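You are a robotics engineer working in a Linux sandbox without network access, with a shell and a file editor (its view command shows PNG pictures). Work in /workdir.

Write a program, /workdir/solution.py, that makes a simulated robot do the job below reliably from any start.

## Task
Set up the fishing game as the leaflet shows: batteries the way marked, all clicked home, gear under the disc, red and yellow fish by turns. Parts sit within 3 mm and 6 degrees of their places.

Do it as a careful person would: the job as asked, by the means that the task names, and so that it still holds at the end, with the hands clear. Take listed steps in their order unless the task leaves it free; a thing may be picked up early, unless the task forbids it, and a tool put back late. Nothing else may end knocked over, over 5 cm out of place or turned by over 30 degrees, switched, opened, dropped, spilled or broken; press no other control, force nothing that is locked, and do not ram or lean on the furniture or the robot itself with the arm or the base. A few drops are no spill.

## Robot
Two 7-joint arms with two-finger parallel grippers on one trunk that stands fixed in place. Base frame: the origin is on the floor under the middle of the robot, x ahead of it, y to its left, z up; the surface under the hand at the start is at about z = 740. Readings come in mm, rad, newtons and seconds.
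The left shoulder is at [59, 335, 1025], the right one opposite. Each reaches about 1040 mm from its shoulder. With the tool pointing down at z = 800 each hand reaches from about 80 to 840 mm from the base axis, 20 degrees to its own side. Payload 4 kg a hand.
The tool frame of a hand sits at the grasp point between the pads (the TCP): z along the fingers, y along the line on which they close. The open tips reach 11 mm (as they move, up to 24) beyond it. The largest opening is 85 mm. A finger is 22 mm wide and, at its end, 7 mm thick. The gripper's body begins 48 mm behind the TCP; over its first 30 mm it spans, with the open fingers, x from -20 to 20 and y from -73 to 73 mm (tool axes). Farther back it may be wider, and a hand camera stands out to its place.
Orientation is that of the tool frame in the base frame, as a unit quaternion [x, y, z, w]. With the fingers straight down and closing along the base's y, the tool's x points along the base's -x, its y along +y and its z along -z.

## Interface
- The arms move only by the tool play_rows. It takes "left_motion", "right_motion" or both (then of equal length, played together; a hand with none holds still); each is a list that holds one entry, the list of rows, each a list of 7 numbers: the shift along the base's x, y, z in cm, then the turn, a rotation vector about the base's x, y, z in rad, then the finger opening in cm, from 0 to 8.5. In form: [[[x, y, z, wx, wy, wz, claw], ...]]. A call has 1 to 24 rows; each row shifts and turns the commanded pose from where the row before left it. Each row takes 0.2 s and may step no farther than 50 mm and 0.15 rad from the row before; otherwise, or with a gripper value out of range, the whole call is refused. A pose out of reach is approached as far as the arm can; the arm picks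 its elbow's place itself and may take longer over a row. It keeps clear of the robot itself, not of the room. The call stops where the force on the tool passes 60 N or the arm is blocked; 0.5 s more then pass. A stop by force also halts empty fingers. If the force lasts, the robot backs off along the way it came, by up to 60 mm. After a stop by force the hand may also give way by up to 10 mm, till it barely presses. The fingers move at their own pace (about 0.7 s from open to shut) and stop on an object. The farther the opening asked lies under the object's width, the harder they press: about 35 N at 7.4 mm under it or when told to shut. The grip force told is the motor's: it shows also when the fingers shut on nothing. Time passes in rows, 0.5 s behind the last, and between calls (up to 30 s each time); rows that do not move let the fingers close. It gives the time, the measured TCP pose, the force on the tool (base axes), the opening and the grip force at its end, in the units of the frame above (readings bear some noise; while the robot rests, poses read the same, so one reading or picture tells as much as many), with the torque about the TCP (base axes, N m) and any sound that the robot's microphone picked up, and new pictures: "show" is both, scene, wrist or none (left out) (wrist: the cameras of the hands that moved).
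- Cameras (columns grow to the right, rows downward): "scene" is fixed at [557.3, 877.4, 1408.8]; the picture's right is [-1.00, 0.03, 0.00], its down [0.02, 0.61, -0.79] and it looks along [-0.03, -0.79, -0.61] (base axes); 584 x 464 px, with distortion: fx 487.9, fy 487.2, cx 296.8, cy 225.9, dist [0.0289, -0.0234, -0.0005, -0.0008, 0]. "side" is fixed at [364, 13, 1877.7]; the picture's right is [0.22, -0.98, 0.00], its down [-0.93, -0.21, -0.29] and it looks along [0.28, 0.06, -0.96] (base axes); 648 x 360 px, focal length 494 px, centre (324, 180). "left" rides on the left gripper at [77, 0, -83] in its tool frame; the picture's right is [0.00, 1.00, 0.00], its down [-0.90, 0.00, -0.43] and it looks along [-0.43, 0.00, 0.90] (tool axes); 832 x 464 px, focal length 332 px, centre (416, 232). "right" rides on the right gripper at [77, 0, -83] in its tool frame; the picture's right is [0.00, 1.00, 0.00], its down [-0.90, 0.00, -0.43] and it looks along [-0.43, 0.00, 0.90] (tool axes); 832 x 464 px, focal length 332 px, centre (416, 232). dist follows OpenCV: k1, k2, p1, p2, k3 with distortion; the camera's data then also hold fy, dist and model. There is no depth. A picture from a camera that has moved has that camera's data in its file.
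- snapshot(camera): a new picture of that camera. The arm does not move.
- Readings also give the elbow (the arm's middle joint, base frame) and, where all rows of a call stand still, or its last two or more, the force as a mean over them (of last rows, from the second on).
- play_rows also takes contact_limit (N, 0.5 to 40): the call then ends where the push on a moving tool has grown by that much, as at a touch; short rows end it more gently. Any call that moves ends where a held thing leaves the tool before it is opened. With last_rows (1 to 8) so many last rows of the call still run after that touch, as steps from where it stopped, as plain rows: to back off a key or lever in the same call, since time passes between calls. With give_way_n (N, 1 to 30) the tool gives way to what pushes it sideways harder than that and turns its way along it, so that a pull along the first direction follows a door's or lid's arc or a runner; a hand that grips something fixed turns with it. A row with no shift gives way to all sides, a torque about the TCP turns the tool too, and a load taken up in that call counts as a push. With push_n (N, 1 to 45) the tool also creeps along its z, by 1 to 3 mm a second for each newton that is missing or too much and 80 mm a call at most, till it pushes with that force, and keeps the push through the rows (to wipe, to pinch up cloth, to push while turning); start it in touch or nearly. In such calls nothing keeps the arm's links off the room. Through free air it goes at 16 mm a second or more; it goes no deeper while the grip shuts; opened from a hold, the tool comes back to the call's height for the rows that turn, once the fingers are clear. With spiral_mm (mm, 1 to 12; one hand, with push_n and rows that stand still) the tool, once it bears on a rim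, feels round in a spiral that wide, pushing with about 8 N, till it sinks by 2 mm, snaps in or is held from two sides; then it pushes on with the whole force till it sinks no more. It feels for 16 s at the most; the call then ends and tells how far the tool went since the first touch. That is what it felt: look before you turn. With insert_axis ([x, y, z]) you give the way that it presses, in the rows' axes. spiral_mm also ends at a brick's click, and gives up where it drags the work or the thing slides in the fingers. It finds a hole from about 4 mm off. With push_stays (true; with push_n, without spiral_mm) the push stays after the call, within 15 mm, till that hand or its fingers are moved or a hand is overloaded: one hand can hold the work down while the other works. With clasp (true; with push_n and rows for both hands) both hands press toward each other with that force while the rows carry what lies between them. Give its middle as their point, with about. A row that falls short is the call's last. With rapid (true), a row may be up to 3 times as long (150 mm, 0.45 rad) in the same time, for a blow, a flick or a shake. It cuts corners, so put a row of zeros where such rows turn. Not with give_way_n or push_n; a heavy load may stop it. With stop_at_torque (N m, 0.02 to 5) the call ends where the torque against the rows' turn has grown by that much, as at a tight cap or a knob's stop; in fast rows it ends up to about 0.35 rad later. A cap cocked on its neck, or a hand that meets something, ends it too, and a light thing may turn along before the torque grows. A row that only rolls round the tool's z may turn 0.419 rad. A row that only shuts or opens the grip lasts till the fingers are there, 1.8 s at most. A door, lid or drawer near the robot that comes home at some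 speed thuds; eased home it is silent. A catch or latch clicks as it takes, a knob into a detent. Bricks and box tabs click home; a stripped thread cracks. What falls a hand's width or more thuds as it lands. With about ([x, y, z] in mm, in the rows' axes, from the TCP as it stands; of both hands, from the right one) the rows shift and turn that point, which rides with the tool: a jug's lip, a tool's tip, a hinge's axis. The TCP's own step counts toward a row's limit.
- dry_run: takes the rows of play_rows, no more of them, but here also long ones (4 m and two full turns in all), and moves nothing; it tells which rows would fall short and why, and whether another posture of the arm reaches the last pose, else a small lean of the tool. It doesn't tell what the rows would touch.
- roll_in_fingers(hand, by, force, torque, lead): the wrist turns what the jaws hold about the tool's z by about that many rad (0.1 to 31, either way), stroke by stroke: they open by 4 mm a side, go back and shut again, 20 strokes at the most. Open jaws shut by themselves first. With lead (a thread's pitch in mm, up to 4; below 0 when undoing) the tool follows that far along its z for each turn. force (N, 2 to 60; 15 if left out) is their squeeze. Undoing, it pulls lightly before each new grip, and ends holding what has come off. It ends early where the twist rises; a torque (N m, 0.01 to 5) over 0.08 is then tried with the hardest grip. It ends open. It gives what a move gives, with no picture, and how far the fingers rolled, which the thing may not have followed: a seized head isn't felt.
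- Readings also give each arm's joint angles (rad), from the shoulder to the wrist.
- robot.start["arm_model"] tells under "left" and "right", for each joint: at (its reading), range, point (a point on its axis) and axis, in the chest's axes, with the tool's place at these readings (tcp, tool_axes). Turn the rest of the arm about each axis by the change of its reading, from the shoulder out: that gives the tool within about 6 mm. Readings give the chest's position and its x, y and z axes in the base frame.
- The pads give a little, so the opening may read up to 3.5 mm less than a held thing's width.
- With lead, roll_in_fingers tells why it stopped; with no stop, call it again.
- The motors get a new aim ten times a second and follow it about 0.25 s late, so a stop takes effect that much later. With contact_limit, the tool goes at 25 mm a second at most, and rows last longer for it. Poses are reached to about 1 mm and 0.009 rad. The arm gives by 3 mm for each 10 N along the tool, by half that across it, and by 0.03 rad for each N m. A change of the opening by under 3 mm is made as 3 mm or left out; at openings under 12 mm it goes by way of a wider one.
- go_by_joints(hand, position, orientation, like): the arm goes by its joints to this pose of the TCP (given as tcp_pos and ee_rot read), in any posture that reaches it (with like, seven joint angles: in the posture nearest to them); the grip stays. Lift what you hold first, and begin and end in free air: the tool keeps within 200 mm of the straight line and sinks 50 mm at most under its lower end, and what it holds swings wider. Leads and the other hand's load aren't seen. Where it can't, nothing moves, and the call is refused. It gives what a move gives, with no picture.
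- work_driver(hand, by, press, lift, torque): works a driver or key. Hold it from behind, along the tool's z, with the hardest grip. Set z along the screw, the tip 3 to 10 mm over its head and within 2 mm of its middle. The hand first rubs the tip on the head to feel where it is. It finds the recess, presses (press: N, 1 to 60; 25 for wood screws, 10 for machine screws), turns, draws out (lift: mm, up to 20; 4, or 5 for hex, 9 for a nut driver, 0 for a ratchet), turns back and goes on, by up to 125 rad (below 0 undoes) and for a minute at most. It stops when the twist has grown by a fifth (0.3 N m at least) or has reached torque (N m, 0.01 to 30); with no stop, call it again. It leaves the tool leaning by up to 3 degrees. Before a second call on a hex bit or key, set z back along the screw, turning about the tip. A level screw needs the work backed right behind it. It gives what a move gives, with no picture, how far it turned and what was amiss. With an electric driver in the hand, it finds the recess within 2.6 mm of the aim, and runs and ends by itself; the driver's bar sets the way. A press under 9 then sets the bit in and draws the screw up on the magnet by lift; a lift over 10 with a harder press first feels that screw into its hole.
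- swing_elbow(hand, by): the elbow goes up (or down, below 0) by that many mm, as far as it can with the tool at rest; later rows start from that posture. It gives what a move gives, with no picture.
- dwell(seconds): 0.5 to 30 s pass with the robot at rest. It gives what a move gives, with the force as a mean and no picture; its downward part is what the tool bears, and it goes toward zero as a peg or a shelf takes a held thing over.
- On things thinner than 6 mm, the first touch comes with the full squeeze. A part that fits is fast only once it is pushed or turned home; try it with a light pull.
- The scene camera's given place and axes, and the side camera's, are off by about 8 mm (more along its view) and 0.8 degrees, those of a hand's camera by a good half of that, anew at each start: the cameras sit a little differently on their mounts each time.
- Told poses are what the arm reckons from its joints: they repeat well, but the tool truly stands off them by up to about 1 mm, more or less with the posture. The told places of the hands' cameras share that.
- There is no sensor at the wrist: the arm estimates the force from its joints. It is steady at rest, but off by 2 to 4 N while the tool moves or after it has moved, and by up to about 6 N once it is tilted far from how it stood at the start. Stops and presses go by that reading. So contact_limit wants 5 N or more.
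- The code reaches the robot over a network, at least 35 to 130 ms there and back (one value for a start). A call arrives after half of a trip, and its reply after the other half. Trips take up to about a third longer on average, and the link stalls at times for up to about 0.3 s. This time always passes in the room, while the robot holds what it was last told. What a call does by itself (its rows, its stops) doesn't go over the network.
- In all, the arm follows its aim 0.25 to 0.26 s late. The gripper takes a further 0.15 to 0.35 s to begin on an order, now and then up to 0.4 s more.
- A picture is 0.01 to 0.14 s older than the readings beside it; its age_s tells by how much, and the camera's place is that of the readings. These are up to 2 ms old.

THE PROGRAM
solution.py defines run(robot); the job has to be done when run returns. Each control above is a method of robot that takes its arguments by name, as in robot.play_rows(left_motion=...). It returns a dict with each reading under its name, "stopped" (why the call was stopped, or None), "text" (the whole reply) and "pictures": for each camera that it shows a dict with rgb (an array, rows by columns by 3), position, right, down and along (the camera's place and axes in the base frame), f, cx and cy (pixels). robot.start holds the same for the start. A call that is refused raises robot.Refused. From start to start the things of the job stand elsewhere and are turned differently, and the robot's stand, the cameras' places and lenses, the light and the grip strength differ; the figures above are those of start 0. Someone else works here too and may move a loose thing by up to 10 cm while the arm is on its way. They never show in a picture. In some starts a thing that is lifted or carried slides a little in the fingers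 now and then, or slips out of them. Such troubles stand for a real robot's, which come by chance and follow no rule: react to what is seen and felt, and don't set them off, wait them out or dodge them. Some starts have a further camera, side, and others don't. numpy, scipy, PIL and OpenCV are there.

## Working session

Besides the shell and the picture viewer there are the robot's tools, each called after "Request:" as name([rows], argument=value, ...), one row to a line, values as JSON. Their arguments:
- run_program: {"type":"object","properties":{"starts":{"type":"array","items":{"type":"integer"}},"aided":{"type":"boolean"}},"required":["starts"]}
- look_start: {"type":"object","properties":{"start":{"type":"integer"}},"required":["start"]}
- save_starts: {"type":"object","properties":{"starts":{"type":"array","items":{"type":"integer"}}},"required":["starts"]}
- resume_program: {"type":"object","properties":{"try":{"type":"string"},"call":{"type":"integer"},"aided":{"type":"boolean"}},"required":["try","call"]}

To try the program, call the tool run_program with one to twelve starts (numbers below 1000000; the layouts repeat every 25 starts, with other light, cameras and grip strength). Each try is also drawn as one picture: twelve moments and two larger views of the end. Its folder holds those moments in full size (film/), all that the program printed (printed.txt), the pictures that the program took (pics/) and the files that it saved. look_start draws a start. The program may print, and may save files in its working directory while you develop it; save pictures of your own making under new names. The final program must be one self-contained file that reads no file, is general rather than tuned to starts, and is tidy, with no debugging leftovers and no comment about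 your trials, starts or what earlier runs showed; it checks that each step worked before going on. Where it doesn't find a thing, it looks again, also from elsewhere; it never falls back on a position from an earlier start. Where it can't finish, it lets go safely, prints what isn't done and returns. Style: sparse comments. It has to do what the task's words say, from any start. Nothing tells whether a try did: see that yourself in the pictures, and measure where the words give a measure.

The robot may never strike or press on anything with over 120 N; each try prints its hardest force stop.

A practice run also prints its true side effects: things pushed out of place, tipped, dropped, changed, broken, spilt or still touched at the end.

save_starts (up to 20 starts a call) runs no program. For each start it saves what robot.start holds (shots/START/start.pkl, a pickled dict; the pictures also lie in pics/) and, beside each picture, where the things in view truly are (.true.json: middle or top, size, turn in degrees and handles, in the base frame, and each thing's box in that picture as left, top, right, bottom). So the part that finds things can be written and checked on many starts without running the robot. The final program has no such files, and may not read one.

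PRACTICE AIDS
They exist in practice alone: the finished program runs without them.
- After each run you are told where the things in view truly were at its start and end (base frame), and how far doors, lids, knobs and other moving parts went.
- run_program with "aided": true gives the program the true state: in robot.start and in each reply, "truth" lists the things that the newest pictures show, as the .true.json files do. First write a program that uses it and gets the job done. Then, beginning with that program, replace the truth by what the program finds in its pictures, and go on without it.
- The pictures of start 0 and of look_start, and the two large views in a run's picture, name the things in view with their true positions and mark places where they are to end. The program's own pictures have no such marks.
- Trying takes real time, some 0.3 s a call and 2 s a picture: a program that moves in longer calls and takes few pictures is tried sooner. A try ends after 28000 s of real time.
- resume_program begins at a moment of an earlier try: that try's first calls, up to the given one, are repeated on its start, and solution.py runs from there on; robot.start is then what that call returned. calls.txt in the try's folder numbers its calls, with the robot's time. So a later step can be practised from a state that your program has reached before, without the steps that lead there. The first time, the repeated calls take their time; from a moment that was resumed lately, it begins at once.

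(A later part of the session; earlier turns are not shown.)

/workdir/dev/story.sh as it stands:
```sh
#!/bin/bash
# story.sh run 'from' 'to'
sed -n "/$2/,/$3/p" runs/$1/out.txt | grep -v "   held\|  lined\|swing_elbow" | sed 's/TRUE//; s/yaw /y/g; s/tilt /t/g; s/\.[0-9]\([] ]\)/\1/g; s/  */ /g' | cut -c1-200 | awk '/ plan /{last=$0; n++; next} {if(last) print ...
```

Request:
run_program(starts=[400,401,403,405,406,408,410,413,420,421,422,423], aided=true)

```text
start 400: the simulator could not run this start; take another

start 401: the program ran to its end; ended at 922 s after 338 calls; force stops 0; side effects: none; picture: runs/022_start401/film.png
truly, at the start (base frame, mm): fishing game base middle [425.0, -30.0, 776.0], turned 4.0 degrees; drive gear middle [779.0, -278.0, 745.0], turned 59.0 degrees; pond disc middle [498.0, 216.0, 760.0], turned -18.0 degrees; red toy fish middle [727.0, 116.0, 760.0], turned 31.0 degrees; yellow toy fish middle [723.0, 201.0, 760.0], turned -73.0 degrees; red toy fish middle [799.0, 157.0, 760.0], turned -180.0 degrees; yellow toy fish middle [592.0, 365.0, 760.0], turned 138.0 degrees; red toy fish middle [564.0, 455.0, 760.0], turned 88.0 degrees; yellow toy fish middle [696.0, 297.0, 760.0], turned -164.0 degrees; toy fishing rod middle [579.0, -242.0, 820.0], turned -124.0 degrees; toy fishing rod middle [548.0, -289.0, 820.0], turned -124.0 degrees; round battery middle [714.0, -66.0, 753.0], turned -11.0 degrees; round battery middle [775.0, -172.0, 753.0], turned -87.0 degrees; battery cover middle [854.0, -406.0, 758.0], turned 171.0 degrees; hub cap middle [589.0, -391.0, 749.0], turned -54.0 degrees; parts holder middle [520.0, -237.0, 760.0], turned -124.0 degrees
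truly, at the end (base frame, mm): fishing game base middle [425.0, -30.0, 776.0], turned 4.0 degrees; drive gear middle [441.0, -29.0, 765.0], turned -82.0 degrees; pond disc middle [383.0, -34.0, 783.0], turned 5.0 degrees; red toy fish middle [353.0, 10.0, 795.0], turned 9.0 degrees; yellow toy fish middle [406.0, 15.0, 795.0], turned 8.0 degrees; red toy fish middle [360.0, -83.0, 795.0], turned 7.0 degrees; yellow toy fish middle [414.0, -79.0, 795.0], turned 2.0 degrees; red toy fish middle [437.0, -29.0, 795.0], turned 3.0 degrees; yellow toy fish middle [330.0, -38.0, 795.0], turned 97.0 degrees; toy fishing rod middle [533.0, -89.0, 830.0], turned 0.0 degrees; toy fishing rod middle [524.0, 39.0, 830.0], turned 6.0 degrees; round battery middle [513.0, -9.0, 773.0], turned 4.0 degrees; round battery middle [516.0, -39.0, 773.0], turned 4.0 degrees; battery cover middle [514.0, -24.0, 786.0], turned -176.0 degrees; hub cap middle [383.0, -33.0, 814.0], turned -48.0 degrees; parts holder middle [520.0, -237.0, 760.0], turned -124.0 degrees
Trying again: the disc is not between the fingers.
Trying again: the yellow fish has slipped out of the fingers.
Trying again: the yellow fish has slipped out of the fingers.

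start 403: the program ran to its end; ended at 684 s after 263 calls; force stops 0; side effects: none; picture: runs/022_start403/film.png
truly, at the start (base frame, mm): fishing game base middle [465.0, -192.0, 776.0], turned 14.0 degrees; drive gear middle [662.0, -123.0, 745.0], turned 75.0 degrees; pond disc middle [404.0, 84.0, 760.0], turned -156.0 degrees; red toy fish middle [777.0, -76.0, 760.0], turned 116.0 degrees; yellow toy fish middle [719.0, 29.0, 760.0], turned -134.0 degrees; red toy fish middle [787.0, 176.0, 760.0], turned 96.0 degrees; yellow toy fish middle [433.0, 234.0, 760.0], turned -54.0 degrees; red toy fish middle [506.0, 241.0, 760.0], turned -47.0 degrees; yellow toy fish middle [721.0, 259.0, 760.0], turned -48.0 degrees; toy fishing rod middle [665.0, -374.0, 820.0], turned -85.0 degrees; toy fishing rod middle [670.0, -430.0, 820.0], turned -85.0 degrees; round battery middle [727.0, -253.0, 753.0], turned -26.0 degrees; round battery middle [650.0, -12.0, 753.0], turned -52.0 degrees; battery cover middle [677.0, -514.0, 758.0], turned -95.0 degrees; hub cap middle [901.0, -389.0, 749.0], turned 128.0 degrees; parts holder middle [616.0, -406.0, 760.0], turned -85.0 degrees
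truly, at the end (base frame, mm): fishing game base middle [465.0, -192.0, 776.0], turned 14.0 degrees; drive gear middle [481.0, -188.0, 765.0], turned 106.0 degrees; pond disc middle [424.0, -202.0, 783.0], turned 135.0 degrees; red toy fish middle [411.0, -254.0, 795.0], turned 18.0 degrees; yellow toy fish middle [463.0, -241.0, 795.0], turned 14.0 degrees; red toy fish middle [387.0, -165.0, 795.0], turned 13.0 degrees; yellow toy fish middle [373.0, -216.0, 795.0], turned 13.0 degrees; red toy fish middle [476.0, -188.0, 795.0], turned 19.0 degrees; yellow toy fish middle [438.0, -150.0, 795.0], turned 19.0 degrees; toy fishing rod middle [553.0, -106.0, 830.0], turned 48.0 degrees; toy fishing rod middle [582.0, -231.0, 830.0], turned 8.0 degrees; round battery middle [556.0, -185.0, 773.0], turned 15.0 degrees; round battery middle [549.0, -155.0, 773.0], turned 14.0 degrees; battery cover middle [553.0, -170.0, 786.0], turned 14.0 degrees; hub cap middle [425.0, -202.0, 814.0], turned 57.0 degrees; parts holder middle [616.0, -406.0, 760.0], turned -85.0 degrees

start 405: the program ran to its end; ended at 697 s after 263 calls; force stops 0; side effects: none; picture: runs/022_start405/film.png
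truly, at the start (base frame, mm): fishing game base middle [622.0, -79.0, 776.0], turned -87.0 degrees; drive gear middle [455.0, -88.0, 745.0], turned 43.0 degrees; pond disc middle [500.0, 208.0, 760.0], turned -71.0 degrees; red toy fish middle [765.0, 112.0, 760.0], turned -147.0 degrees; yellow toy fish middle [714.0, 163.0, 760.0], turned -83.0 degrees; red toy fish middle [673.0, 216.0, 760.0], turned -82.0 degrees; yellow toy fish middle [516.0, 400.0, 760.0], turned -16.0 degrees; red toy fish middle [609.0, 362.0, 760.0], turned -99.0 degrees; yellow toy fish middle [766.0, 310.0, 760.0], turned 174.0 degrees; toy fishing rod middle [671.0, -268.0, 820.0], turned -90.0 degrees; toy fishing rod middle [672.0, -324.0, 820.0], turned -90.0 degrees; round battery middle [460.0, -27.0, 753.0], turned -95.0 degrees; round battery middle [784.0, -320.0, 753.0], turned 26.0 degrees; battery cover middle [553.0, -410.0, 758.0], turned 123.0 degrees; hub cap middle [749.0, -486.0, 749.0], turned 6.0 degrees
truly, at the end (base frame, mm): fishing game base middle [622.0, -79.0, 776.0], turned -87.0 degrees; drive gear middle [623.0, -94.0, 765.0], turned 3.0 degrees; pond disc middle [620.0, -37.0, 783.0], turned -86.0 degrees; red toy fish middle [572.0, -13.0, 795.0], turned -80.0 degrees; yellow toy fish middle [669.0, -61.0, 795.0], turned -77.0 degrees; red toy fish middle [665.0, -7.0, 795.0], turned -83.0 degrees; yellow toy fish middle [617.0, 17.0, 795.0], turned -86.0 degrees; red toy fish middle [624.0, -90.0, 795.0], turned -83.0 degrees; yellow toy fish middle [576.0, -67.0, 795.0], turned -85.0 degrees; toy fishing rod middle [561.0, -186.0, 830.0], turned -93.0 degrees; toy fishing rod middle [689.0, -179.0, 830.0], turned -104.0 degrees; round battery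 middle [642.0, -168.0, 773.0], turned -87.0 degrees; round battery middle [612.0, -170.0, 773.0], turned -85.0 degrees; battery cover middle [627.0, -169.0, 786.0], turned 93.0 degrees; hub cap middle [620.0, -37.0, 814.0], turned 11.0 degrees; parts holder middle [542.0, -302.0, 760.0], turned -82.0 degrees
Trying again: the cover is not between the fingers.

start 406: the program ran to its end; ended at 730 s after 266 calls; force stops 0; side effects: none; picture: runs/022_start406/film.png
truly, at the start (base frame, mm): fishing game base middle [541.0, 12.0, 776.0], turned 171.0 degrees; drive gear middle [697.0, -363.0, 745.0], turned -2.0 degrees; pond disc middle [585.0, 305.0, 760.0], turned -73.0 degrees; red toy fish middle [759.0, 192.0, 760.0], turned -107.0 degrees; yellow toy fish middle [722.0, 262.0, 760.0], turned 98.0 degrees; red toy fish middle [828.0, 269.0, 760.0], turned 112.0 degrees; yellow toy fish middle [327.0, 280.0, 760.0], turned -65.0 degrees; red toy fish middle [579.0, 485.0, 760.0], turned 174.0 degrees; yellow toy fish middle [723.0, 395.0, 760.0], turned -55.0 degrees; toy fishing rod middle [579.0, -211.0, 820.0], turned -117.0 degrees; toy fishing rod middle [553.0, -261.0, 820.0], turned -117.0 degrees; round battery middle [818.0, -299.0, 753.0], turned 168.0 degrees; round battery middle [752.0, -382.0, 753.0], turned -99.0 degrees; battery cover middle [714.0, -235.0, 758.0], turned 180.0 degrees; hub cap middle [609.0, -334.0, 749.0], turned 63.0 degrees; parts holder middle [520.0, -213.0, 760.0], turned -117.0 degrees
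truly, at the end (base frame, mm): fishing game base middle [542.0, 12.0, 776.0], turned 171.0 degrees; drive gear middle [526.0, 15.0, 765.0], turned -9.0 degrees; pond disc middle [583.0, 5.0, 783.0], turned -70.0 degrees; red toy fish middle [602.0, -46.0, 795.0], turned 170.0 degrees; yellow toy fish middle [548.0, -37.0, 795.0], turned 170.0 degrees; red toy fish middle [618.0, 46.0, 795.0], turned 174.0 degrees; yellow toy fish middle [565.0, 55.0, 795.0], turned 178.0 degrees; red toy fish middle [530.0, 14.0, 795.0], turned -133.0 degrees; yellow toy fish middle [637.0, -4.0, 795.0], turned 174.0 degrees; toy fishing rod middle [429.0, -31.0, 830.0], turned 172.0 degrees; toy fishing rod middle [450.0, 95.0, 830.0], turned 174.0 degrees; round battery middle [455.0, 42.0, 773.0], turned 171.0 degrees; round battery middle [450.0, 12.0, 773.0], turned 171.0 degrees; battery cover middle [453.0, 27.0, 786.0], turned 171.0 degrees; hub cap middle [583.0, 6.0, 814.0], turned 125.0 degrees; parts holder middle [520.0, -213.0, 760.0], turned -117.0 degrees
Trying again: the disc has slipped out of the fingers.

start 408: the program ran to its end; ended at 988 s after 349 calls; force stops 0; side effects: none; picture: runs/022_start408/film.png
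truly, at the start (base frame, mm): fishing game base middle [451.0, -150.0, 776.0], turned -1.0 degrees; drive gear middle [699.0, -354.0, 745.0], turned -152.0 degrees; pond disc middle [507.0, 83.0, 760.0], turned -146.0 degrees; red toy fish middle [722.0, -57.0, 760.0], turned -4.0 degrees; yellow toy fish middle [726.0, 140.0, 760.0], turned -174.0 degrees; red toy fish middle [708.0, 15.0, 760.0], turned -129.0 degrees; yellow toy fish middle [519.0, 279.0, 760.0], turned 26.0 degrees; red toy fish middle [647.0, 313.0, 760.0], turned 11.0 degrees; yellow toy fish middle [704.0, 217.0, 760.0], turned -52.0 degrees; toy fishing rod middle [528.0, -320.0, 820.0], turned -80.0 degrees; toy fishing rod middle [538.0, -375.0, 820.0], turned -80.0 degrees; round battery middle [650.0, -266.0, 753.0], turned -56.0 degrees; round battery middle [675.0, -192.0, 753.0], turned 135.0 degrees; battery cover middle [458.0, -555.0, 758.0], turned 76.0 degrees; hub cap middle [662.0, -550.0, 749.0], turned 111.0 degrees; parts holder middle [482.0, -357.0, 760.0], turned -80.0 degrees
truly, at the end (base frame, mm): fishing game base middle [451.0, -150.0, 776.0], turned -1.0 degrees; drive gear middle [467.0, -150.0, 765.0], turned -2.0 degrees; pond disc middle [409.0, -149.0, 783.0], turned -120.0 degrees; red toy fish middle [382.0, -102.0, 795.0], turned -2.0 degrees; yellow toy fish middle [355.0, -149.0, 795.0], turned 3.0 degrees; red toy fish middle [382.0, -196.0, 795.0], turned 1.0 degrees; yellow toy fish middle [437.0, -196.0, 795.0], turned 1.0 degrees; red toy fish middle [463.0, -149.0, 795.0], turned -2.0 degrees; yellow toy fish middle [436.0, -102.0, 795.0], turned 3.0 degrees; toy fishing rod middle [555.0, -218.0, 830.0], turned 7.0 degrees; toy fishing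 rod middle [555.0, -90.0, 830.0], turned -10.0 degrees; round battery middle [541.0, -136.0, 773.0], turned 0.0 degrees; round battery middle [541.0, -166.0, 773.0], turned 0.0 degrees; battery cover middle [541.0, -151.0, 786.0], turned 0.0 degrees; hub cap middle [409.0, -149.0, 814.0], turned 127.0 degrees; parts holder middle [482.0, -357.0, 760.0], turned -79.0 degrees
Trying again: the gear cannot be lined up as it is held.
Trying again: the yellow fish has slipped out of the fingers.
Trying again: the yellow fish has slipped out of the fingers.

start 410: the program ran to its end; ended at 796 s after 293 calls; force stops 0; side effects: none; picture: runs/022_start410/film.png
truly, at the start (base frame, mm): fishing game base middle [651.0, -107.0, 776.0], turned -7.0 degrees; drive gear middle [736.0, -447.0, 745.0], turned 74.0 degrees; pond disc middle [432.0, 169.0, 760.0], turned 146.0 degrees; red toy fish middle [725.0, 48.0, 760.0], turned -77.0 degrees; yellow toy fish middle [605.0, 185.0, 760.0], turned -91.0 degrees; red toy fish middle [750.0, 222.0, 760.0], turned -129.0 degrees; yellow toy fish middle [467.0, 370.0, 760.0], turned 145.0 degrees; red toy fish middle [552.0, 371.0, 760.0], turned 160.0 degrees; yellow toy fish middle [787.0, 305.0, 760.0], turned 175.0 degrees; toy fishing rod middle [531.0, -262.0, 820.0], turned -70.0 degrees; toy fishing rod middle [550.0, -315.0, 820.0], turned -70.0 degrees; round battery middle [450.0, -356.0, 763.0], turned 18.0 degrees; round battery middle [642.0, -284.0, 753.0], turned -90.0 degrees; battery cover middle [822.0, -434.0, 758.0], turned -148.0 degrees; hub cap middle [778.0, -299.0, 749.0], turned -15.0 degrees; parts holder middle [492.0, -306.0, 760.0], turned -70.0 degrees
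truly, at the end (base frame, mm): fishing game base middle [651.0, -107.0, 776.0], turned -7.0 degrees; drive gear middle [667.0, -110.0, 765.0], turned 83.0 degrees; pond disc middle [609.0, -102.0, 783.0], turned 173.0 degrees; red toy fish middle [577.0, -146.0, 795.0], turned -1.0 degrees; yellow toy fish middle [642.0, -58.0, 795.0], turned -9.0 degrees; red toy fish middle [588.0, -52.0, 795.0], turned -11.0 degrees; yellow toy fish middle [557.0, -96.0, 795.0], turned -6.0 degrees; red toy fish middle [663.0, -109.0, 795.0], turned -4.0 degrees; yellow toy fish middle [631.0, -153.0, 795.0], turned 127.0 degrees; toy fishing rod middle [746.0, -185.0, 830.0], turned -8.0 degrees; toy fishing rod middle [761.0, -58.0, 830.0], turned -18.0 degrees; round battery middle [739.0, -132.0, 773.0], turned -6.0 degrees; round battery middle [742.0, -103.0, 773.0], turned -7.0 degrees; battery cover middle [740.0, -118.0, 786.0], turned 173.0 degrees; hub cap middle [609.0, -103.0, 814.0], turned -24.0 degrees; parts holder middle [492.0, -306.0, 760.0], turned -70.0 degrees
Trying again: the hub cap is not between the fingers.

start 413: the program ran to its end; ended at 794 s after 291 calls; force stops 0; side effects: none; picture: runs/022_start413/film.png
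truly, at the start (base frame, mm): fishing game base middle [545.0, -176.0, 776.0], turned -16.0 degrees; drive gear middle [660.0, -478.0, 745.0], turned -106.0 degrees; pond disc middle [451.0, 100.0, 760.0], turned 151.0 degrees; red toy fish middle [755.0, -46.0, 760.0], turned 93.0 degrees; yellow toy fish middle [682.0, 103.0, 760.0], turned -97.0 degrees; red toy fish middle [716.0, 184.0, 760.0], turned -45.0 degrees; yellow toy fish middle [467.0, 253.0, 760.0], turned -98.0 degrees; red toy fish middle [518.0, 274.0, 760.0], turned -135.0 degrees; yellow toy fish middle [598.0, 215.0, 760.0], turned -100.0 degrees; toy fishing rod middle [646.0, -357.0, 820.0], turned -90.0 degrees; toy fishing rod middle [646.0, -413.0, 820.0], turned -90.0 degrees; round battery middle [429.0, -371.0, 753.0], turned -48.0 degrees; round battery middle [812.0, -339.0, 753.0], turned -131.0 degrees; battery cover middle [717.0, -368.0, 758.0], turned 175.0 degrees; hub cap middle [450.0, -490.0, 749.0], turned 175.0 degrees; parts holder middle [595.0, -385.0, 760.0], turned -90.0 degrees
truly, at the end (base frame, mm): fishing game base middle [545.0, -176.0, 776.0], turned -16.0 degrees; drive gear middle [561.0, -180.0, 765.0], turned -16.0 degrees; pond disc middle [505.0, -164.0, 783.0], turned 165.0 degrees; red toy fish middle [467.0, -202.0, 795.0], turned -12.0 degrees; yellow toy fish middle [544.0, -126.0, 795.0], turned -11.0 degrees; red toy fish middle [558.0, -179.0, 795.0], turned -17.0 degrees; yellow toy fish middle [519.0, -217.0, 795.0], turned -16.0 degrees; red toy fish middle [492.0, -112.0, 795.0], turned -18.0 degrees; yellow toy fish middle [454.0, -151.0, 795.0], turned -13.0 degrees; toy fishing rod middle [626.0, -268.0, 830.0], turned -37.0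 degrees; toy fishing rod middle [662.0, -145.0, 830.0], turned -24.0 degrees; round battery middle [636.0, -186.0, 773.0], turned -16.0 degrees; round battery middle [628.0, -215.0, 773.0], turned -16.0 degrees; battery cover middle [632.0, -200.0, 786.0], turned 164.0 degrees; hub cap middle [505.0, -164.0, 814.0], turned 175.0 degrees; parts holder middle [595.0, -385.0, 760.0], turned -90.0 degrees
Trying again: the gear cannot be lined up as it is held.

start 420: the simulator could not run this start; take another

start 421: the program ran to its end; ended at 763 s after 289 calls; force stops 0; side effects: none; picture: runs/022_start421/film.png
truly, at the start (base frame, mm): fishing game base middle [581.0, -135.0, 776.0], turned 3.0 degrees; drive gear middle [403.0, -374.0, 745.0], turned -83.0 degrees; pond disc middle [564.0, 137.0, 760.0], turned -131.0 degrees; red toy fish middle [792.0, 127.0, 760.0], turned 94.0 degrees; yellow toy fish middle [772.0, 70.0, 760.0], turned -106.0 degrees; red toy fish middle [897.0, 138.0, 760.0], turned 109.0 degrees; yellow toy fish middle [407.0, 228.0, 760.0], turned -62.0 degrees; red toy fish middle [452.0, 290.0, 760.0], turned -176.0 degrees; yellow toy fish middle [651.0, 332.0, 760.0], turned 131.0 degrees; toy fishing rod middle [590.0, -274.0, 820.0], turned -92.0 degrees; toy fishing rod middle [588.0, -330.0, 820.0], turned -92.0 degrees; round battery middle [691.0, -383.0, 753.0], turned 70.0 degrees; round battery middle [668.0, -309.0, 753.0], turned 84.0 degrees; battery cover middle [546.0, -574.0, 758.0], turned 70.0 degrees; hub cap middle [564.0, -433.0, 749.0], turned -115.0 degrees; parts holder middle [538.0, -300.0, 760.0], turned -92.0 degrees
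truly, at the end (base frame, mm): fishing game base middle [581.0, -135.0, 776.0], turned 3.0 degrees; drive gear middle [597.0, -134.0, 765.0], turned -87.0 degrees; pond disc middle [539.0, -137.0, 783.0], turned -117.0 degrees; red toy fish middle [509.0, -92.0, 795.0], turned 3.0 degrees; yellow toy fish middle [568.0, -183.0, 795.0], turned -101.0 degrees; red toy fish middle [515.0, -185.0, 795.0], turned 0.0 degrees; yellow toy fish middle [485.0, -139.0, 795.0], turned 2.0 degrees; red toy fish middle [593.0, -134.0, 795.0], turned 2.0 degrees; yellow toy fish middle [564.0, -88.0, 795.0], turned -15.0 degrees; toy fishing rod middle [688.0, -196.0, 830.0], turned 5.0 degrees; toy fishing rod middle [681.0, -69.0, 830.0], turned -4.0 degrees; round battery middle [670.0, -115.0, 773.0], turned 3.0 degrees; round battery middle [671.0, -145.0, 773.0], turned 4.0 degrees; battery cover middle [671.0, -130.0, 786.0], turned 3.0 degrees; hub cap middle [539.0, -137.0, 814.0], turned -120.0 degrees; parts holder middle [538.0, -300.0, 760.0], turned -92.0 degrees

start 422: the simulator could not run this start; take another

start 423: the program ran to its end; ended at 655 s after 254 calls; force stops 0; side effects: none; picture: runs/022_start423/film.png
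truly, at the start (base frame, mm): fishing game base middle [605.0, -50.0, 776.0], turned -90.0 degrees; drive gear middle [394.0, -216.0, 745.0], turned -154.0 degrees; pond disc middle [496.0, 217.0, 760.0], turned 118.0 degrees; red toy fish middle [735.0, 233.0, 760.0], turned 56.0 degrees; yellow toy fish middle [680.0, 142.0, 760.0], turned 151.0 degrees; red toy fish middle [758.0, 292.0, 760.0], turned 79.0 degrees; yellow toy fish middle [615.0, 364.0, 760.0], turned -72.0 degrees; red toy fish middle [514.0, 373.0, 760.0], turned 155.0 degrees; yellow toy fish middle [708.0, 372.0, 760.0], turned -70.0 degrees; toy fishing rod middle [646.0, -257.0, 820.0], turned -90.0 degrees; toy fishing rod middle [646.0, -313.0, 820.0], turned -90.0 degrees; round battery middle [747.0, -86.0, 753.0], turned 69.0 degrees; round battery middle [447.0, -84.0, 753.0], turned 165.0 degrees; battery cover middle [727.0, -283.0, 758.0], turned 51.0 degrees; hub cap middle [452.0, -375.0, 749.0], turned 176.0 degrees; parts holder middle [595.0, -285.0, 760.0], turned -90.0 degrees
truly, at the end (base frame, mm): fishing game base middle [605.0, -50.0, 776.0], turned -90.0 degrees; drive gear middle [605.0, -66.0, 765.0], turned 177.0 degrees; pond disc middle [605.0, -8.0, 783.0], turned 90.0 degrees; red toy fish middle [653.0, 19.0, 795.0], turned -88.0 degrees; yellow toy fish middle [559.0, -35.0, 795.0], turned -156.0 degrees; red toy fish middle [559.0, 19.0, 795.0], turned -88.0 degrees; yellow toy fish middle [606.0, 47.0, 795.0], turned -90.0 degrees; red toy fish middle [605.0, -61.0, 795.0], turned -76.0 degrees; yellow toy fish middle [653.0, -35.0, 795.0], turned -91.0 degrees; toy fishing rod middle [666.0, -154.0, 830.0], turned -94.0 degrees; toy fishing rod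 middle [538.0, -154.0, 830.0], turned -94.0 degrees; round battery middle [590.0, -140.0, 773.0], turned -90.0 degrees; round battery middle [620.0, -140.0, 773.0], turned -89.0 degrees; battery cover middle [605.0, -140.0, 786.0], turned 90.0 degrees; hub cap middle [605.0, -8.0, 814.0], turned 179.0 degrees; parts holder middle [595.0, -285.0, 760.0], turned -90.0 degrees
```

```bash
cd /workdir; ls -d runs/022*; df -h . | tail -1; du -sh runs; free -m | head -2; for s in 408 413; do sed -n '/DONE cover/,/DONE gear/p' runs/022_start$s/out.txt | sed 's/TRUE//; s/yaw /y/g; s/tilt /t/g; s/  */ /g' | cut -c1-190 | head -30; echo; done
```

```text
runs/022_start400
runs/022_start401
runs/022_start403
runs/022_start405
runs/022_start406
runs/022_start408
runs/022_start410
runs/022_start413
runs/022_start420
runs/022_start421
runs/022_start422
runs/022_start423
/dev/vda        252G   11G   71G  13% /
8.6G	runs
               total        used        free      shared  buff/cache   available
Mem:            3984         389        3316          13         521        3595
190s p32 c72 DONE cover cpu 4
190s p32 c72 plan gear 0.7 (0.1s) right w 26.7 [ 699.4 -352.8 766.9] y-151 t0 -> seat [ 466.7 -149.1 786.7] y180 t0 | thing [ 699.4 -352.8 740. ] y29 t0 d[0.4 1.2 0.5] y-152.0 t0
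194s p33 c73 plan gear 1.3 (0.2s) right w 26.7 [ 699.4 -353.2 766.9] y-150 t0 -> seat [ 466. -149.4 786.7] y180 t0 | thing [ 699.4 -353.2 740. ] y30 t0 d[0.4 0.8 0.5] y-152.0 t0
198s p34 c75 plan gear 1.3 (0.2s) right w 26.7 [ 699.2 -352.9 766.9] y-152 t0 -> seat [ 465.3 -149.5 786.7] y-180 t0 | thing [ 699.2 -352.9 740. ] y28 t0 d[0.2 1.1 0.5] y-152.0 t0
206s p36 c79 held [ 699. -352.9 740. ] y28 t0 d[ 0. 0.1 -0.5] y-152.0 t0
207s p36 c80 took w 26.9
212s p37 c81 held [ 465.7 -149. 833.6] y0 t0 d[-0.3 1. 0.1] y-180.0 t0
219s p38 c83 held [ 466.5 -149. 809.1] y179 t0 d[ 0.5 1. -0.4] y-1.0 t0
223s p39 c85 held [ 466.6 -149.1 785.3] y179 t0 d[ 0.6 0.9 -0.2] y-1.0 t0
231s p40 c87 held [ 467.6 -149. 809. ] y-1 t0 d[-0.4 1. -0.5] y180.0 t0
238s p41 c89 held [ 466.9 -148.4 809.1] y179 t0 d[ 0.9 1.6 -0.4] y0.0 t0
246s p42 c91 held [ 468. -148.6 808.8] y-0 t0 d[ 0. 0.4 -0.7] y180.0 t0
254s p43 c93 held [ 466.7 -148.9 809.1] y179 t0 d[ 0.7 1.1 -0.4] y-1.0 t0
262s p44 c95 held [ 467.8 -148.4 809.4] y-0 t0 d[-0.2 0.6 -0.1] y180.0 t0
262s p44 c95 TROUBLE in line_up the gear cannot be lined up as it is held [ 468.4 -148.5 835.9] y179 t0 w 26.9
266s p45 c96 held [410. 0.5 806. ] y0 t0 d[-1. 0.5 -0.5] y-180.0 t0
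270s p46 c98 held [409.7 -0.4 753.9] y0 t0 d[-0.3 0.6 -0.6] y-180.0 t0
270s p46 c98 lined 0.0 [113.0, 0.89] [ 408.5 -148.7 739.7] y-1 t0 d[-0.5 0.7 0.2] y-1.0 t0
279s p47 c103 put gear short -0.3 d[-0.7 0.7 0.5] y180.0 t0
284s p48 c105 plan gear 1.2 (0.3s) right w 26.7 [410.5 0.5 766.9] y179 t0 -> seat [ 467. -148.8 786.6] y179 t0 | thing [410.5 0.5 740. ] y-1 t0 d[-0.5 0.5 0.5] y180.0 t0
289s p49 c107 plan gear 1.3 (0.3s) right w 26.7 [410.4 0.7 766.9] y-179 t0 -> seat [ 466.8 -149.5 786.6] y179 t0 | thing [410.4 0.7 740. ] y1 t0 d[-0.6 0.7 0.5] y180.0 t0
296s p51 c111 held [410.6 0.6 740. ] y1 t0 d[-0.4 0.6 -0.5] y180.0 t0
298s p51 c112 took w 26.9
305s p52 c114 held [ 466.1 -149.2 808.3] y179 t0 d[ 0.1 0.8 -0.2] y-2.0 t1
309s p53 c116 held [ 466.3 -149. 784.9] y180 t0 d[0.3 1. 0.4] y-2.0 t1
309s p53 c116 lined 0.8 [173.0, 0.99] [ 408.9 -148.4 739.9] y-0 t0 d[-0.1 1.2 0.4] y-1.0 t0
318s p54 c121 put gear short 0.4 d[0.1 1.7 0.5] y-2.0 t0
325s p55 c123 in_place True gear [1, 0, 2, 0]
325s p55 c123 DONE gear cpu 14

202s p33 c74 DONE cover cpu 4
202s p33 c74 plan gear 4.0 (0.1s) right w 26.7 [ 658.5 -479.1 766.9] y75 t0 -> seat [ 560.2 -180. 786.7] y164 t0 | thing [ 658.5 -479.1 740. ] y-15 t0 d[-1.5 -1.1 0.5] y-106.0 t0
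207s p34 c75 plan gear 4.0 (0.1s) right w 26.7 [ 659.3 -480.1 767.9] y74 t10 -> seat [ 559.5 -178.1 787.9] y-16 t10 | thing [ 659.8 -478.3 740. ] y-16 t0 d[-0.2 -0.3 0.5] y-106.0 t0
212s p35 c77 plan gear 3.8 (0.1s) right w 26.7 [ 659.4 -479.8 767.9] y74 t10 -> seat [ 559.5 -178.1 787.9] y-16 t10 | thing [ 659.9 -478.1 740. ] y-16 t0 d[-0.1 -0.1 0.5] y-106.0 t0
220s p37 c81 held [ 659.8 -477.9 740. ] y-16 t0 d[-0.2 0.1 -0.5] y-106.0 t0
222s p37 c82 took w 26.9
227s p38 c83 held [ 561.3 -179. 817.5] y74 t0 d[-0.7 -0. -1. ] y-28.0 t0
231s p39 c85 held [ 560.2 -180.6 785.2] y74 t0 d[-0.8 -0.6 -0.3] y-28.0 t0
231s p39 c85 lined 1.2 [247.0, 0.9] [ 504.4 -164.1 740. ] y-16 t0 d[-0.3 0.2 0.5] y-16.0 t0
237s p40 c88 held [ 559.5 -180.4 784.9] y74 t0 d[-0.5 -0.4 -0.6] y-28.0 t1
237s p40 c88 TROUBLE in line_up the gear cannot be lined up as it is held [ 561.5 -181.1 812.5] y164 t10 w 26.2
241s p41 c89 held [527.7 -14.6 806.1] y57 t0 d[-1.3 0.4 -0.4] y-32.0 t1
245s p42 c91 held [527.9 -15.3 753.7] y57 t0 d[-1.1 -0.3 -0.8] y-32.0 t1
245s p42 c91 lined 0.0 [144.0, 0.94] [ 504.2 -164.2 740. ] y-16 t0 d[-0.5 0.1 0.6] y-16.0 t0
254s p43 c96 put gear short -0.4 d[-0.1 -0.3 0.5] y-32.0 t0
260s p44 c98 plan gear 1.6 (0.3s) right w 26.7 [529.4 -15.3 766.9] y147 t0 -> seat [ 560.3 -180.4 786.6] y164 t0 | thing [529.4 -15.3 740. ] y57 t0 d[ 0.4 -0.3 0.5] y-32.0 t0
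263s p45 c99 plan gear 1.2 (0.3s) right w 26.7 [529. -15.3 766.9] y147 t0 -> seat [ 559.9 -180.4 786.7] y164 t0 | thing [529. -15.3 740. ] y57 t0 d[-0. -0.3 0.5] y-32.0 t0
268s p46 c101 plan gear 1.2 (0.3s) right w 26.7 [529.2 -15.2 766.9] y148 t0 -> seat [ 560. -180.3 786.8] y164 t0 | thing [529.2 -15.2 740. ] y58 t0 d[ 0.2 -0.2 0.5] y-32.0 t0
275s p48 c105 held [528.8 -15.3 740. ] y57 t0 d[-0.2 -0.3 -0.5] y-32.0 t0
277s p48 c106 took w 26.9
280s p49 c107 held [ 560. -180.1 809.2] y74 t0 d[-1. -0.1 -0.3] y-15.0 t0
284s p50 c109 held [ 560.1 -179.7 784.9] y74 t0 d[-0.9 0.3 0.4] y-15.0 t0
284s p50 c109 lined 1.2 [273.0, 0.91] [ 504.5 -164. 740. ] y-16 t0 d[-0.2 0.4 0.5] y-16.0 t0
295s p51 c114 put gear short -0.2 d[-0.4 0.1 0.7] y-16.0 t0
298s p52 c115 in_place True gear [1, 0, 2, 0]
298s p52 c115 DONE gear cpu 11
```

```bash
cd /workdir; ls -la runs/022_start400 runs/022_start420 runs/022_start422 | head -40; for s in 400 420 422; do tail -3 runs/022_start$s/out.txt | cut -c1-160; done; for s in 401 405 410; do grep -B2 -A6 "not between" runs/022_start$s/out.txt | sed 's/TRUE//; s/yaw /y/g; s/tilt /t/g; s/  */ /g' | cut -c1-190; echo; done
```

```text
runs/022_start400:
total 144
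drwxr-xr-x  4 agent agent   4096 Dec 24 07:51 .
drwxr-xr-x 74 agent agent   4096 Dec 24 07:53 ..
drwxr-xr-x  2 agent agent  12288 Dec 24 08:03 .link
-rw-r--r--  1 agent agent  10598 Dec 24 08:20 out.txt
drwxr-xr-x  2 agent agent   4096 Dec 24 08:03 pics
-rw-r--r--  1 agent agent    147 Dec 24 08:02 printed.txt
-rw-r--r--  1 agent agent 105582 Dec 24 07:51 solution.py

runs/022_start420:
total 148
drwxr-xr-x  4 agent agent   4096 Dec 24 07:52 .
drwxr-xr-x 74 agent agent   4096 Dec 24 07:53 ..
drwxr-xr-x  2 agent agent  12288 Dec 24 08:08 .link
-rw-r--r--  1 agent agent  12424 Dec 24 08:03 out.txt
drwxr-xr-x  2 agent agent   4096 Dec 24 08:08 pics
-rw-r--r--  1 agent agent    118 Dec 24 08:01 printed.txt
-rw-r--r--  1 agent agent 105582 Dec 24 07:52 solution.py

runs/022_start422:
total 148
drwxr-xr-x  4 agent agent   4096 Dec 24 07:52 .
drwxr-xr-x 74 agent agent   4096 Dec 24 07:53 ..
drwxr-xr-x  2 agent agent  12288 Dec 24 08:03 .link
-rw-r--r--  1 agent agent  12334 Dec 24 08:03 out.txt
drwxr-xr-x  2 agent agent   4096 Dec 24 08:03 pics
-rw-r--r--  1 agent agent     59 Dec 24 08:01 printed.txt
-rw-r--r--  1 agent agent 105582 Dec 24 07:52 solution.py
508s p80 c176  put gear short -0.2 TRUE d[-1.1  0.9  0.2] yaw 177.0 tilt 0
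511s p81 c177  in_place True gear [1, 0, 2, 0]
511s p81 c177 DONE gear cpu 141
483s p81 c183 DONE red fish cpu 3
483s p81 c183   plan red fish 0.7 (0.1s) left w 24 [727.2 320.5 782. ] yaw -88 tilt 0 -> seat [512.3 126.  817.1] yaw 104 tilt 0 | thing [727.2 320.5 740. ] yaw
487s p82 c184   plan red fish 0.2 (0.1s) left w 24 [727.4 320.7 782.1] yaw -89 tilt 0 -> seat [512.3 126.  817.1] yaw 104 tilt 0 | thing [727.4 320.7 740. ] yaw
451s p80 c178  in_place True red fish [1, 0]
451s p80 c178 DONE red fish cpu 3
451s p80 c178   plan red fish 7.8 (0.6s) left w 24 [581.2 224.7 769.9] yaw 120 tilt 40 -> TABLE [551.3 163.2 773.2] yaw 60 tilt 48 | thing [564.9 252.8 751.4] y
269s p45 c104 plan disc 0.0 (0.1s) left w 34 [498.3 216.8 792.5] y87 t0 -> seat [383.1 -33.2 815.8] y109 t0 | thing [498.3 216.8 739.8] y-18 t0 d[0.3 0.8 0.3] y-18.0 t0
272s p46 c106 plan disc 0.0 (0.1s) left w 34 [498.2 216.9 792.5] y87 t0 -> seat [383.1 -33.2 815.8] y109 t0 | thing [498.2 216.9 739.8] y-18 t0 d[0.2 0.9 0.3] y-18.0 t0
277s p47 c108 TROUBLE in take the disc is not between the fingers [497.9 216.8 792.4] y87 t0 w 47.3
282s p48 c110 scene -disc[498. 217. 760.] +disc[442. 282. 760.]t0
300s p51 c114 HUNT disc [498. 217. 760.] (0s) [0.9 0.9] askew False [441.5 282.8 739.9] y-19 t0 d[0.5 0.8 0.4] y-19.0 t0
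300s p51 c114 plan disc 0.5 (0.1s) left w 34 [441.5 282.8 792.7] y-124 t0 -> seat [383.3 -32.7 815.7] y-101 t0 | thing [441.5 282.8 739.9] y-19 t0 d[0.5 0.8 0.4] y-19.0 t0
304s p52 c115 plan disc 0.1 (0.1s) left w 34 [441.6 282.9 792.6] y-124 t0 -> seat [383.5 -32. 815.7] y-101 t0 | thing [441.6 283. 739.9] y-19 t0 d[0.6 0.9 0.4] y-19.0 t0
308s p53 c117 plan disc 0.0 (0.1s) left w 34 [441.3 282.9 792.6] y-124 t0 -> seat [383.2 -31.4 815.7] y-101 t0 | thing [441.4 282.9 739.8] y-19 t0 d[0.4 0.9 0.3] y-19.0 t0
315s p55 c121 held [441.1 282.6 739.7] y-19 t0 d[ 0.1 0.5 -0.8] y-19.0 t0

159s p25 c55 plan cover 0.3 (0.1s) right w 14 [ 551.3 -408.8 789.9] y123 t0 -> seat [ 626.3 -165.9 817.9] y93 t0 | thing [ 551.3 -408.8 739.9] y123 t0 d[-1.7 1.2 -0.1] y123.0 t0
164s p26 c57 plan cover 0.2 (0.1s) right w 14 [ 551.7 -409.1 789.9] y123 t0 -> seat [ 626.6 -165.7 817.8] y93 t0 | thing [ 551.7 -409.1 739.9] y123 t0 d[-1.3 0.9 -0.1] y123.0 t0
168s p27 c59 TROUBLE in take the cover is not between the fingers [ 552.2 -408.8 789.6] y123 t0 w 26.8
173s p28 c61 scene -cover[ 552. -409. 758.] +cover[ 492. -452. 758.]t0
177s p29 c62 scene -rod[ 568. -324. 820.]
191s p31 c65 HUNT cover [ 552. -409. 758.] (0s) [0.9 1. ] askew False [ 492.2 -451.9 740. ] y122 t0 d[-0.8 1.1 0. ] y122.0 t0
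191s p31 c65 plan cover 0.5 (0.1s) right w 14 [ 492.2 -451.9 789.9] y122 t0 -> seat [ 625.7 -166.1 817.9] y93 t0 | thing [ 492.2 -451.9 740. ] y122 t0 d[-0.8 1.1 0. ] y122.0 t0
195s p32 c66 plan cover 0.0 (0.1s) right w 14 [ 492.2 -452.1 789.9] y122 t0 -> seat [ 627.4 -165.8 817.9] y93 t0 | thing [ 492.2 -452.1 740. ] y122 t0 d[-0.8 0.9 -0. ] y122.0 t0
199s p33 c68 scene -rod[ 601. -316. 820.] +rod[ 600. -320. 820.]t0

276s p47 c106 plan hub cap 0.4 (0.1s) right w 29.7 [ 776.8 -300.1 767.6] y-156 t10 -> seat [ 607. -103.9 831.5] y-146 t10 | thing [ 778.5 -299.4 739.9] y9 t0 d[ 0.5 -0.4 -0.1] y-15.0 t0
279s p48 c108 plan hub cap 0.4 (0.1s) right w 29.7 [ 776.8 -299.8 767.6] y-158 t10 -> seat [ 606.9 -103.6 831.4] y-146 t10 | thing [ 778.5 -299.2 739.9] y7 t0 d[ 0.5 -0.2 -0.1] y-15.0 t0
283s p49 c110 TROUBLE in take the hub cap is not between the fingers [ 777.1 -299.9 767.2] y-158 t10 w 43.3
289s p50 c112 scene -hub cap[ 778. -299. 749.] +hub cap[ 713. -340. 749.]t0
305s p53 c116 HUNT hub cap [ 778. -299. 749.] (0s) [0.8 1. ] askew False [ 713.4 -340.6 740. ] y-0 t0 d[ 1.4 -0.6 -0. ] y-19.0 t0
305s p53 c116 plan hub cap 0.4 (0.1s) right w 29.7 [ 713.4 -340.6 766.6] y75 t0 -> seat [ 609.7 -102.5 830.6] y74 t0 | thing [ 713.4 -340.6 740. ] y-0 t0 d[ 1.4 -0.6 -0. ] y-19.0 t0
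308s p54 c117 plan hub cap 0.0 (0.1s) right w 29.7 [ 713.1 -341.4 766.6] y76 t0 -> seat [ 609.8 -102.9 830.5] y74 t0 | thing [ 713.1 -341.4 739.9] y1 t0 d[ 1.1 -1.4 -0.1] y-19.0 t0
312s p55 c119 plan hub cap 0.1 (0.1s) right w 29.7 [ 713. -340.9 766.5] y78 t0 -> seat [ 609.4 -102.4 830.5] y74 t0 | thing [ 713. -340.9 739.9] y3 t0 d[ 1. -0.9 -0.1] y-19.0 t0
320s p57 c123 held [ 713.1 -340.4 739.8] y3 t0 d[ 0.1 -0.4 -0.2] y-19.0 t0
```

```bash
cd /workdir; (dmesg 2>/dev/null || sudo -n dmesg 2>/dev/null) | grep -i -E "oom|killed" | tail -5; cat runs/022_start4{00,20,22}/printed.txt; dev/story.sh 022_start400 'calibrated right' 'DONE gear' 50
```

```text
Trying again: the battery has slipped out of the fingers.
Trying again: the gear has slipped out of the fingers.
Trying again: the gear has moved.
Trying again: the fingers met something above the battery.
Trying again: the red fish has slipped out of the fingers.
Trying again: the red fish has slipped out of the fingers.
52s p9 c15 calibrated right [ 72 0 -87]
52s p9 c15 scene +base[660. 32. 776.]t0 +disc[530. 251. 760.]t0 +holder[ 664. -239. 760.]t0 +cover[ 803. -196. 758.]t0 +hub cap[ 896. -237. 749.]t0 +red fish[691. 395. 760.]t0 +red fish[705. 252. 760.
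52s p9 c15 scene +red fish[746. 367. 760.]t0 +yellow fish[847. 415. 760.]t0
52s p9 c15 scene +battery[ 716. -344. 753.]t90 +battery[ 738. -425. 753.]t90
3x 74s p11 c18 plan battery 1 (0.1s) right w 25 [ 735. -427. 774] y-158 t20 -> seat [746 44 803] y179 t20 | thing [ 738 -425 752] y22 t90 d[-0 -0 -0] y21 t0
83s p13 c23 took w 25.5
103s p16 c32 put battery short 0 d[-1 0 -0] y-1 t1
103s p16 c32 in_place True battery [1, 0]
114s p17 c35 TEXT heard: snap
116s p18 c37 press True short 0 d[-1 0 -0] y-1 t2
116s p18 c37 DONE battery cpu 6
3x 128s p20 c40 plan battery 5 (0.8s) right w 25 [ 716 -344 772] y142 t0 -> TABLE [453 -14 772] y135 t0 | thing [ 716 -344 752] y-38 t90 d[-0 0 -0] y-37 t0
138s p22 c45 took w 25.5
140s p22 c46 TEXT heard: thud
140s p22 c46 STOP stopped in row 9 (right hand): the held thing left the tool; the commanded pose is now the measured one
140s p22 c46 TROUBLE in line_up the battery has slipped out of the fingers [ 602 -350 860. ] y141 t0 w 16.0
145s p23 c48 scene +battery[ 641. -360. 753.]t90
164s p26 c52 HUNT battery [ 603. -350. 840.] (0s) [0 1. ] askew False [ 640 -360 752] y-38 t90 d[-0 0 -0] y-38 t66
3x 173s p28 c55 plan battery 0 (0.1s) right w 25 [ 637 -358 774] y141 t20 -> seat [744 16 808] y179 t20 | thing [ 640 -360 752] y-39 t90 d[-0 0 -0] y-38 t66
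181s p30 c60 took w 25.5
199s p33 c68 put battery short -0 d[-1 -0 -0] y-1 t68
202s p34 c69 in_place True battery [1, 0, 2, 0]
205s p35 c70 scene -rod[ 720. -264. 820.] +rod[ 714. -265. 820.]t0
212s p35 c72 TEXT heard: snap
215s p36 c74 press True short 0 d[-0 -0. -0] y-2 t67
215s p36 c74 DONE battery cpu 15
3x 237s p38 c82 plan cover 11 (1.0s) left w 14 [ 799 -179 786] y109 t55 -> TABLE [ 464 -139 786] y40 t55 | thing [ 803 -192 739] y109 t0 d[ 0 2 -0] y108 t0
247s p40 c87 took w 14.0
267s p43 c97 put cover short -0 d[ 0 1 -0] y40 t0
2x 277s p44 c101 plan cover 0 (0.1s) left w 14 [ 450 -150 790] y-140 t20 -> seat [746 30. 819] y179 t20 | thing [ 453 -148 739] y40 t0 d[ 0 1 -0] y40 t0
286s p46 c106 took w 14.0
304s p49 c114 put cover short 0 d[-0 1 -1] y-1 t0
304s p49 c114 in_place True cover [1, 0]
310s p49 c116 TEXT heard: snap
312s p50 c118 press True short 0 d[-0 1 -0] y-1 t0
312s p50 c118 DONE cover cpu 10
3x 320s p52 c121 plan gear 2 (0.3s) left w 26 [ 548 -181 766] y151 t0 -> seat [675 33 786] y179 t0 | thing [ 548 -181 740. ] y-29 t0 d[0 0 0] y152 t0
330s p54 c126 took w 26.8
342s p56 c131 STOP stopped in row 8 (left hand): the held thing left the tool; the commanded pose is now the measured one
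342s p56 c131 TROUBLE in put the gear has slipped out of the fingers [676 32 794] y177 t0 w 17.5
355s p59 c135 scene +gear[676. 32. 765.]t0
364s p60 c137 HUNT gear [676. 32. 773.] (5s) 0.95 askew False [675 32 759] y-2 t0 d[-0 1 0] y179 t0
1x 364s p60 c137 plan gear inf (1.2s) [675 32 759] y-2 t0
375s p61 c138 DRAG (0s) left [675 32 795] y-151 t0 [-52 -29. -1]
394s p63 c144 scene -gear[624. 2. 765.]
403s p65 c146 scene +gear[675. 35. 765.]t0
1x 403s p65 c146 plan gear inf (1.2s) [674 35 759] y-1 t0
409s p66 c147 scene -rod[ 719. -210. 820.] +rod[ 713. -208. 820.]t0
409s p66 c147 DRAG (0s) left [674 35 795] y-151 t0 [-12 -20 -1]
427s p68 c153 scene +gear[675. 36. 765.]t0
```

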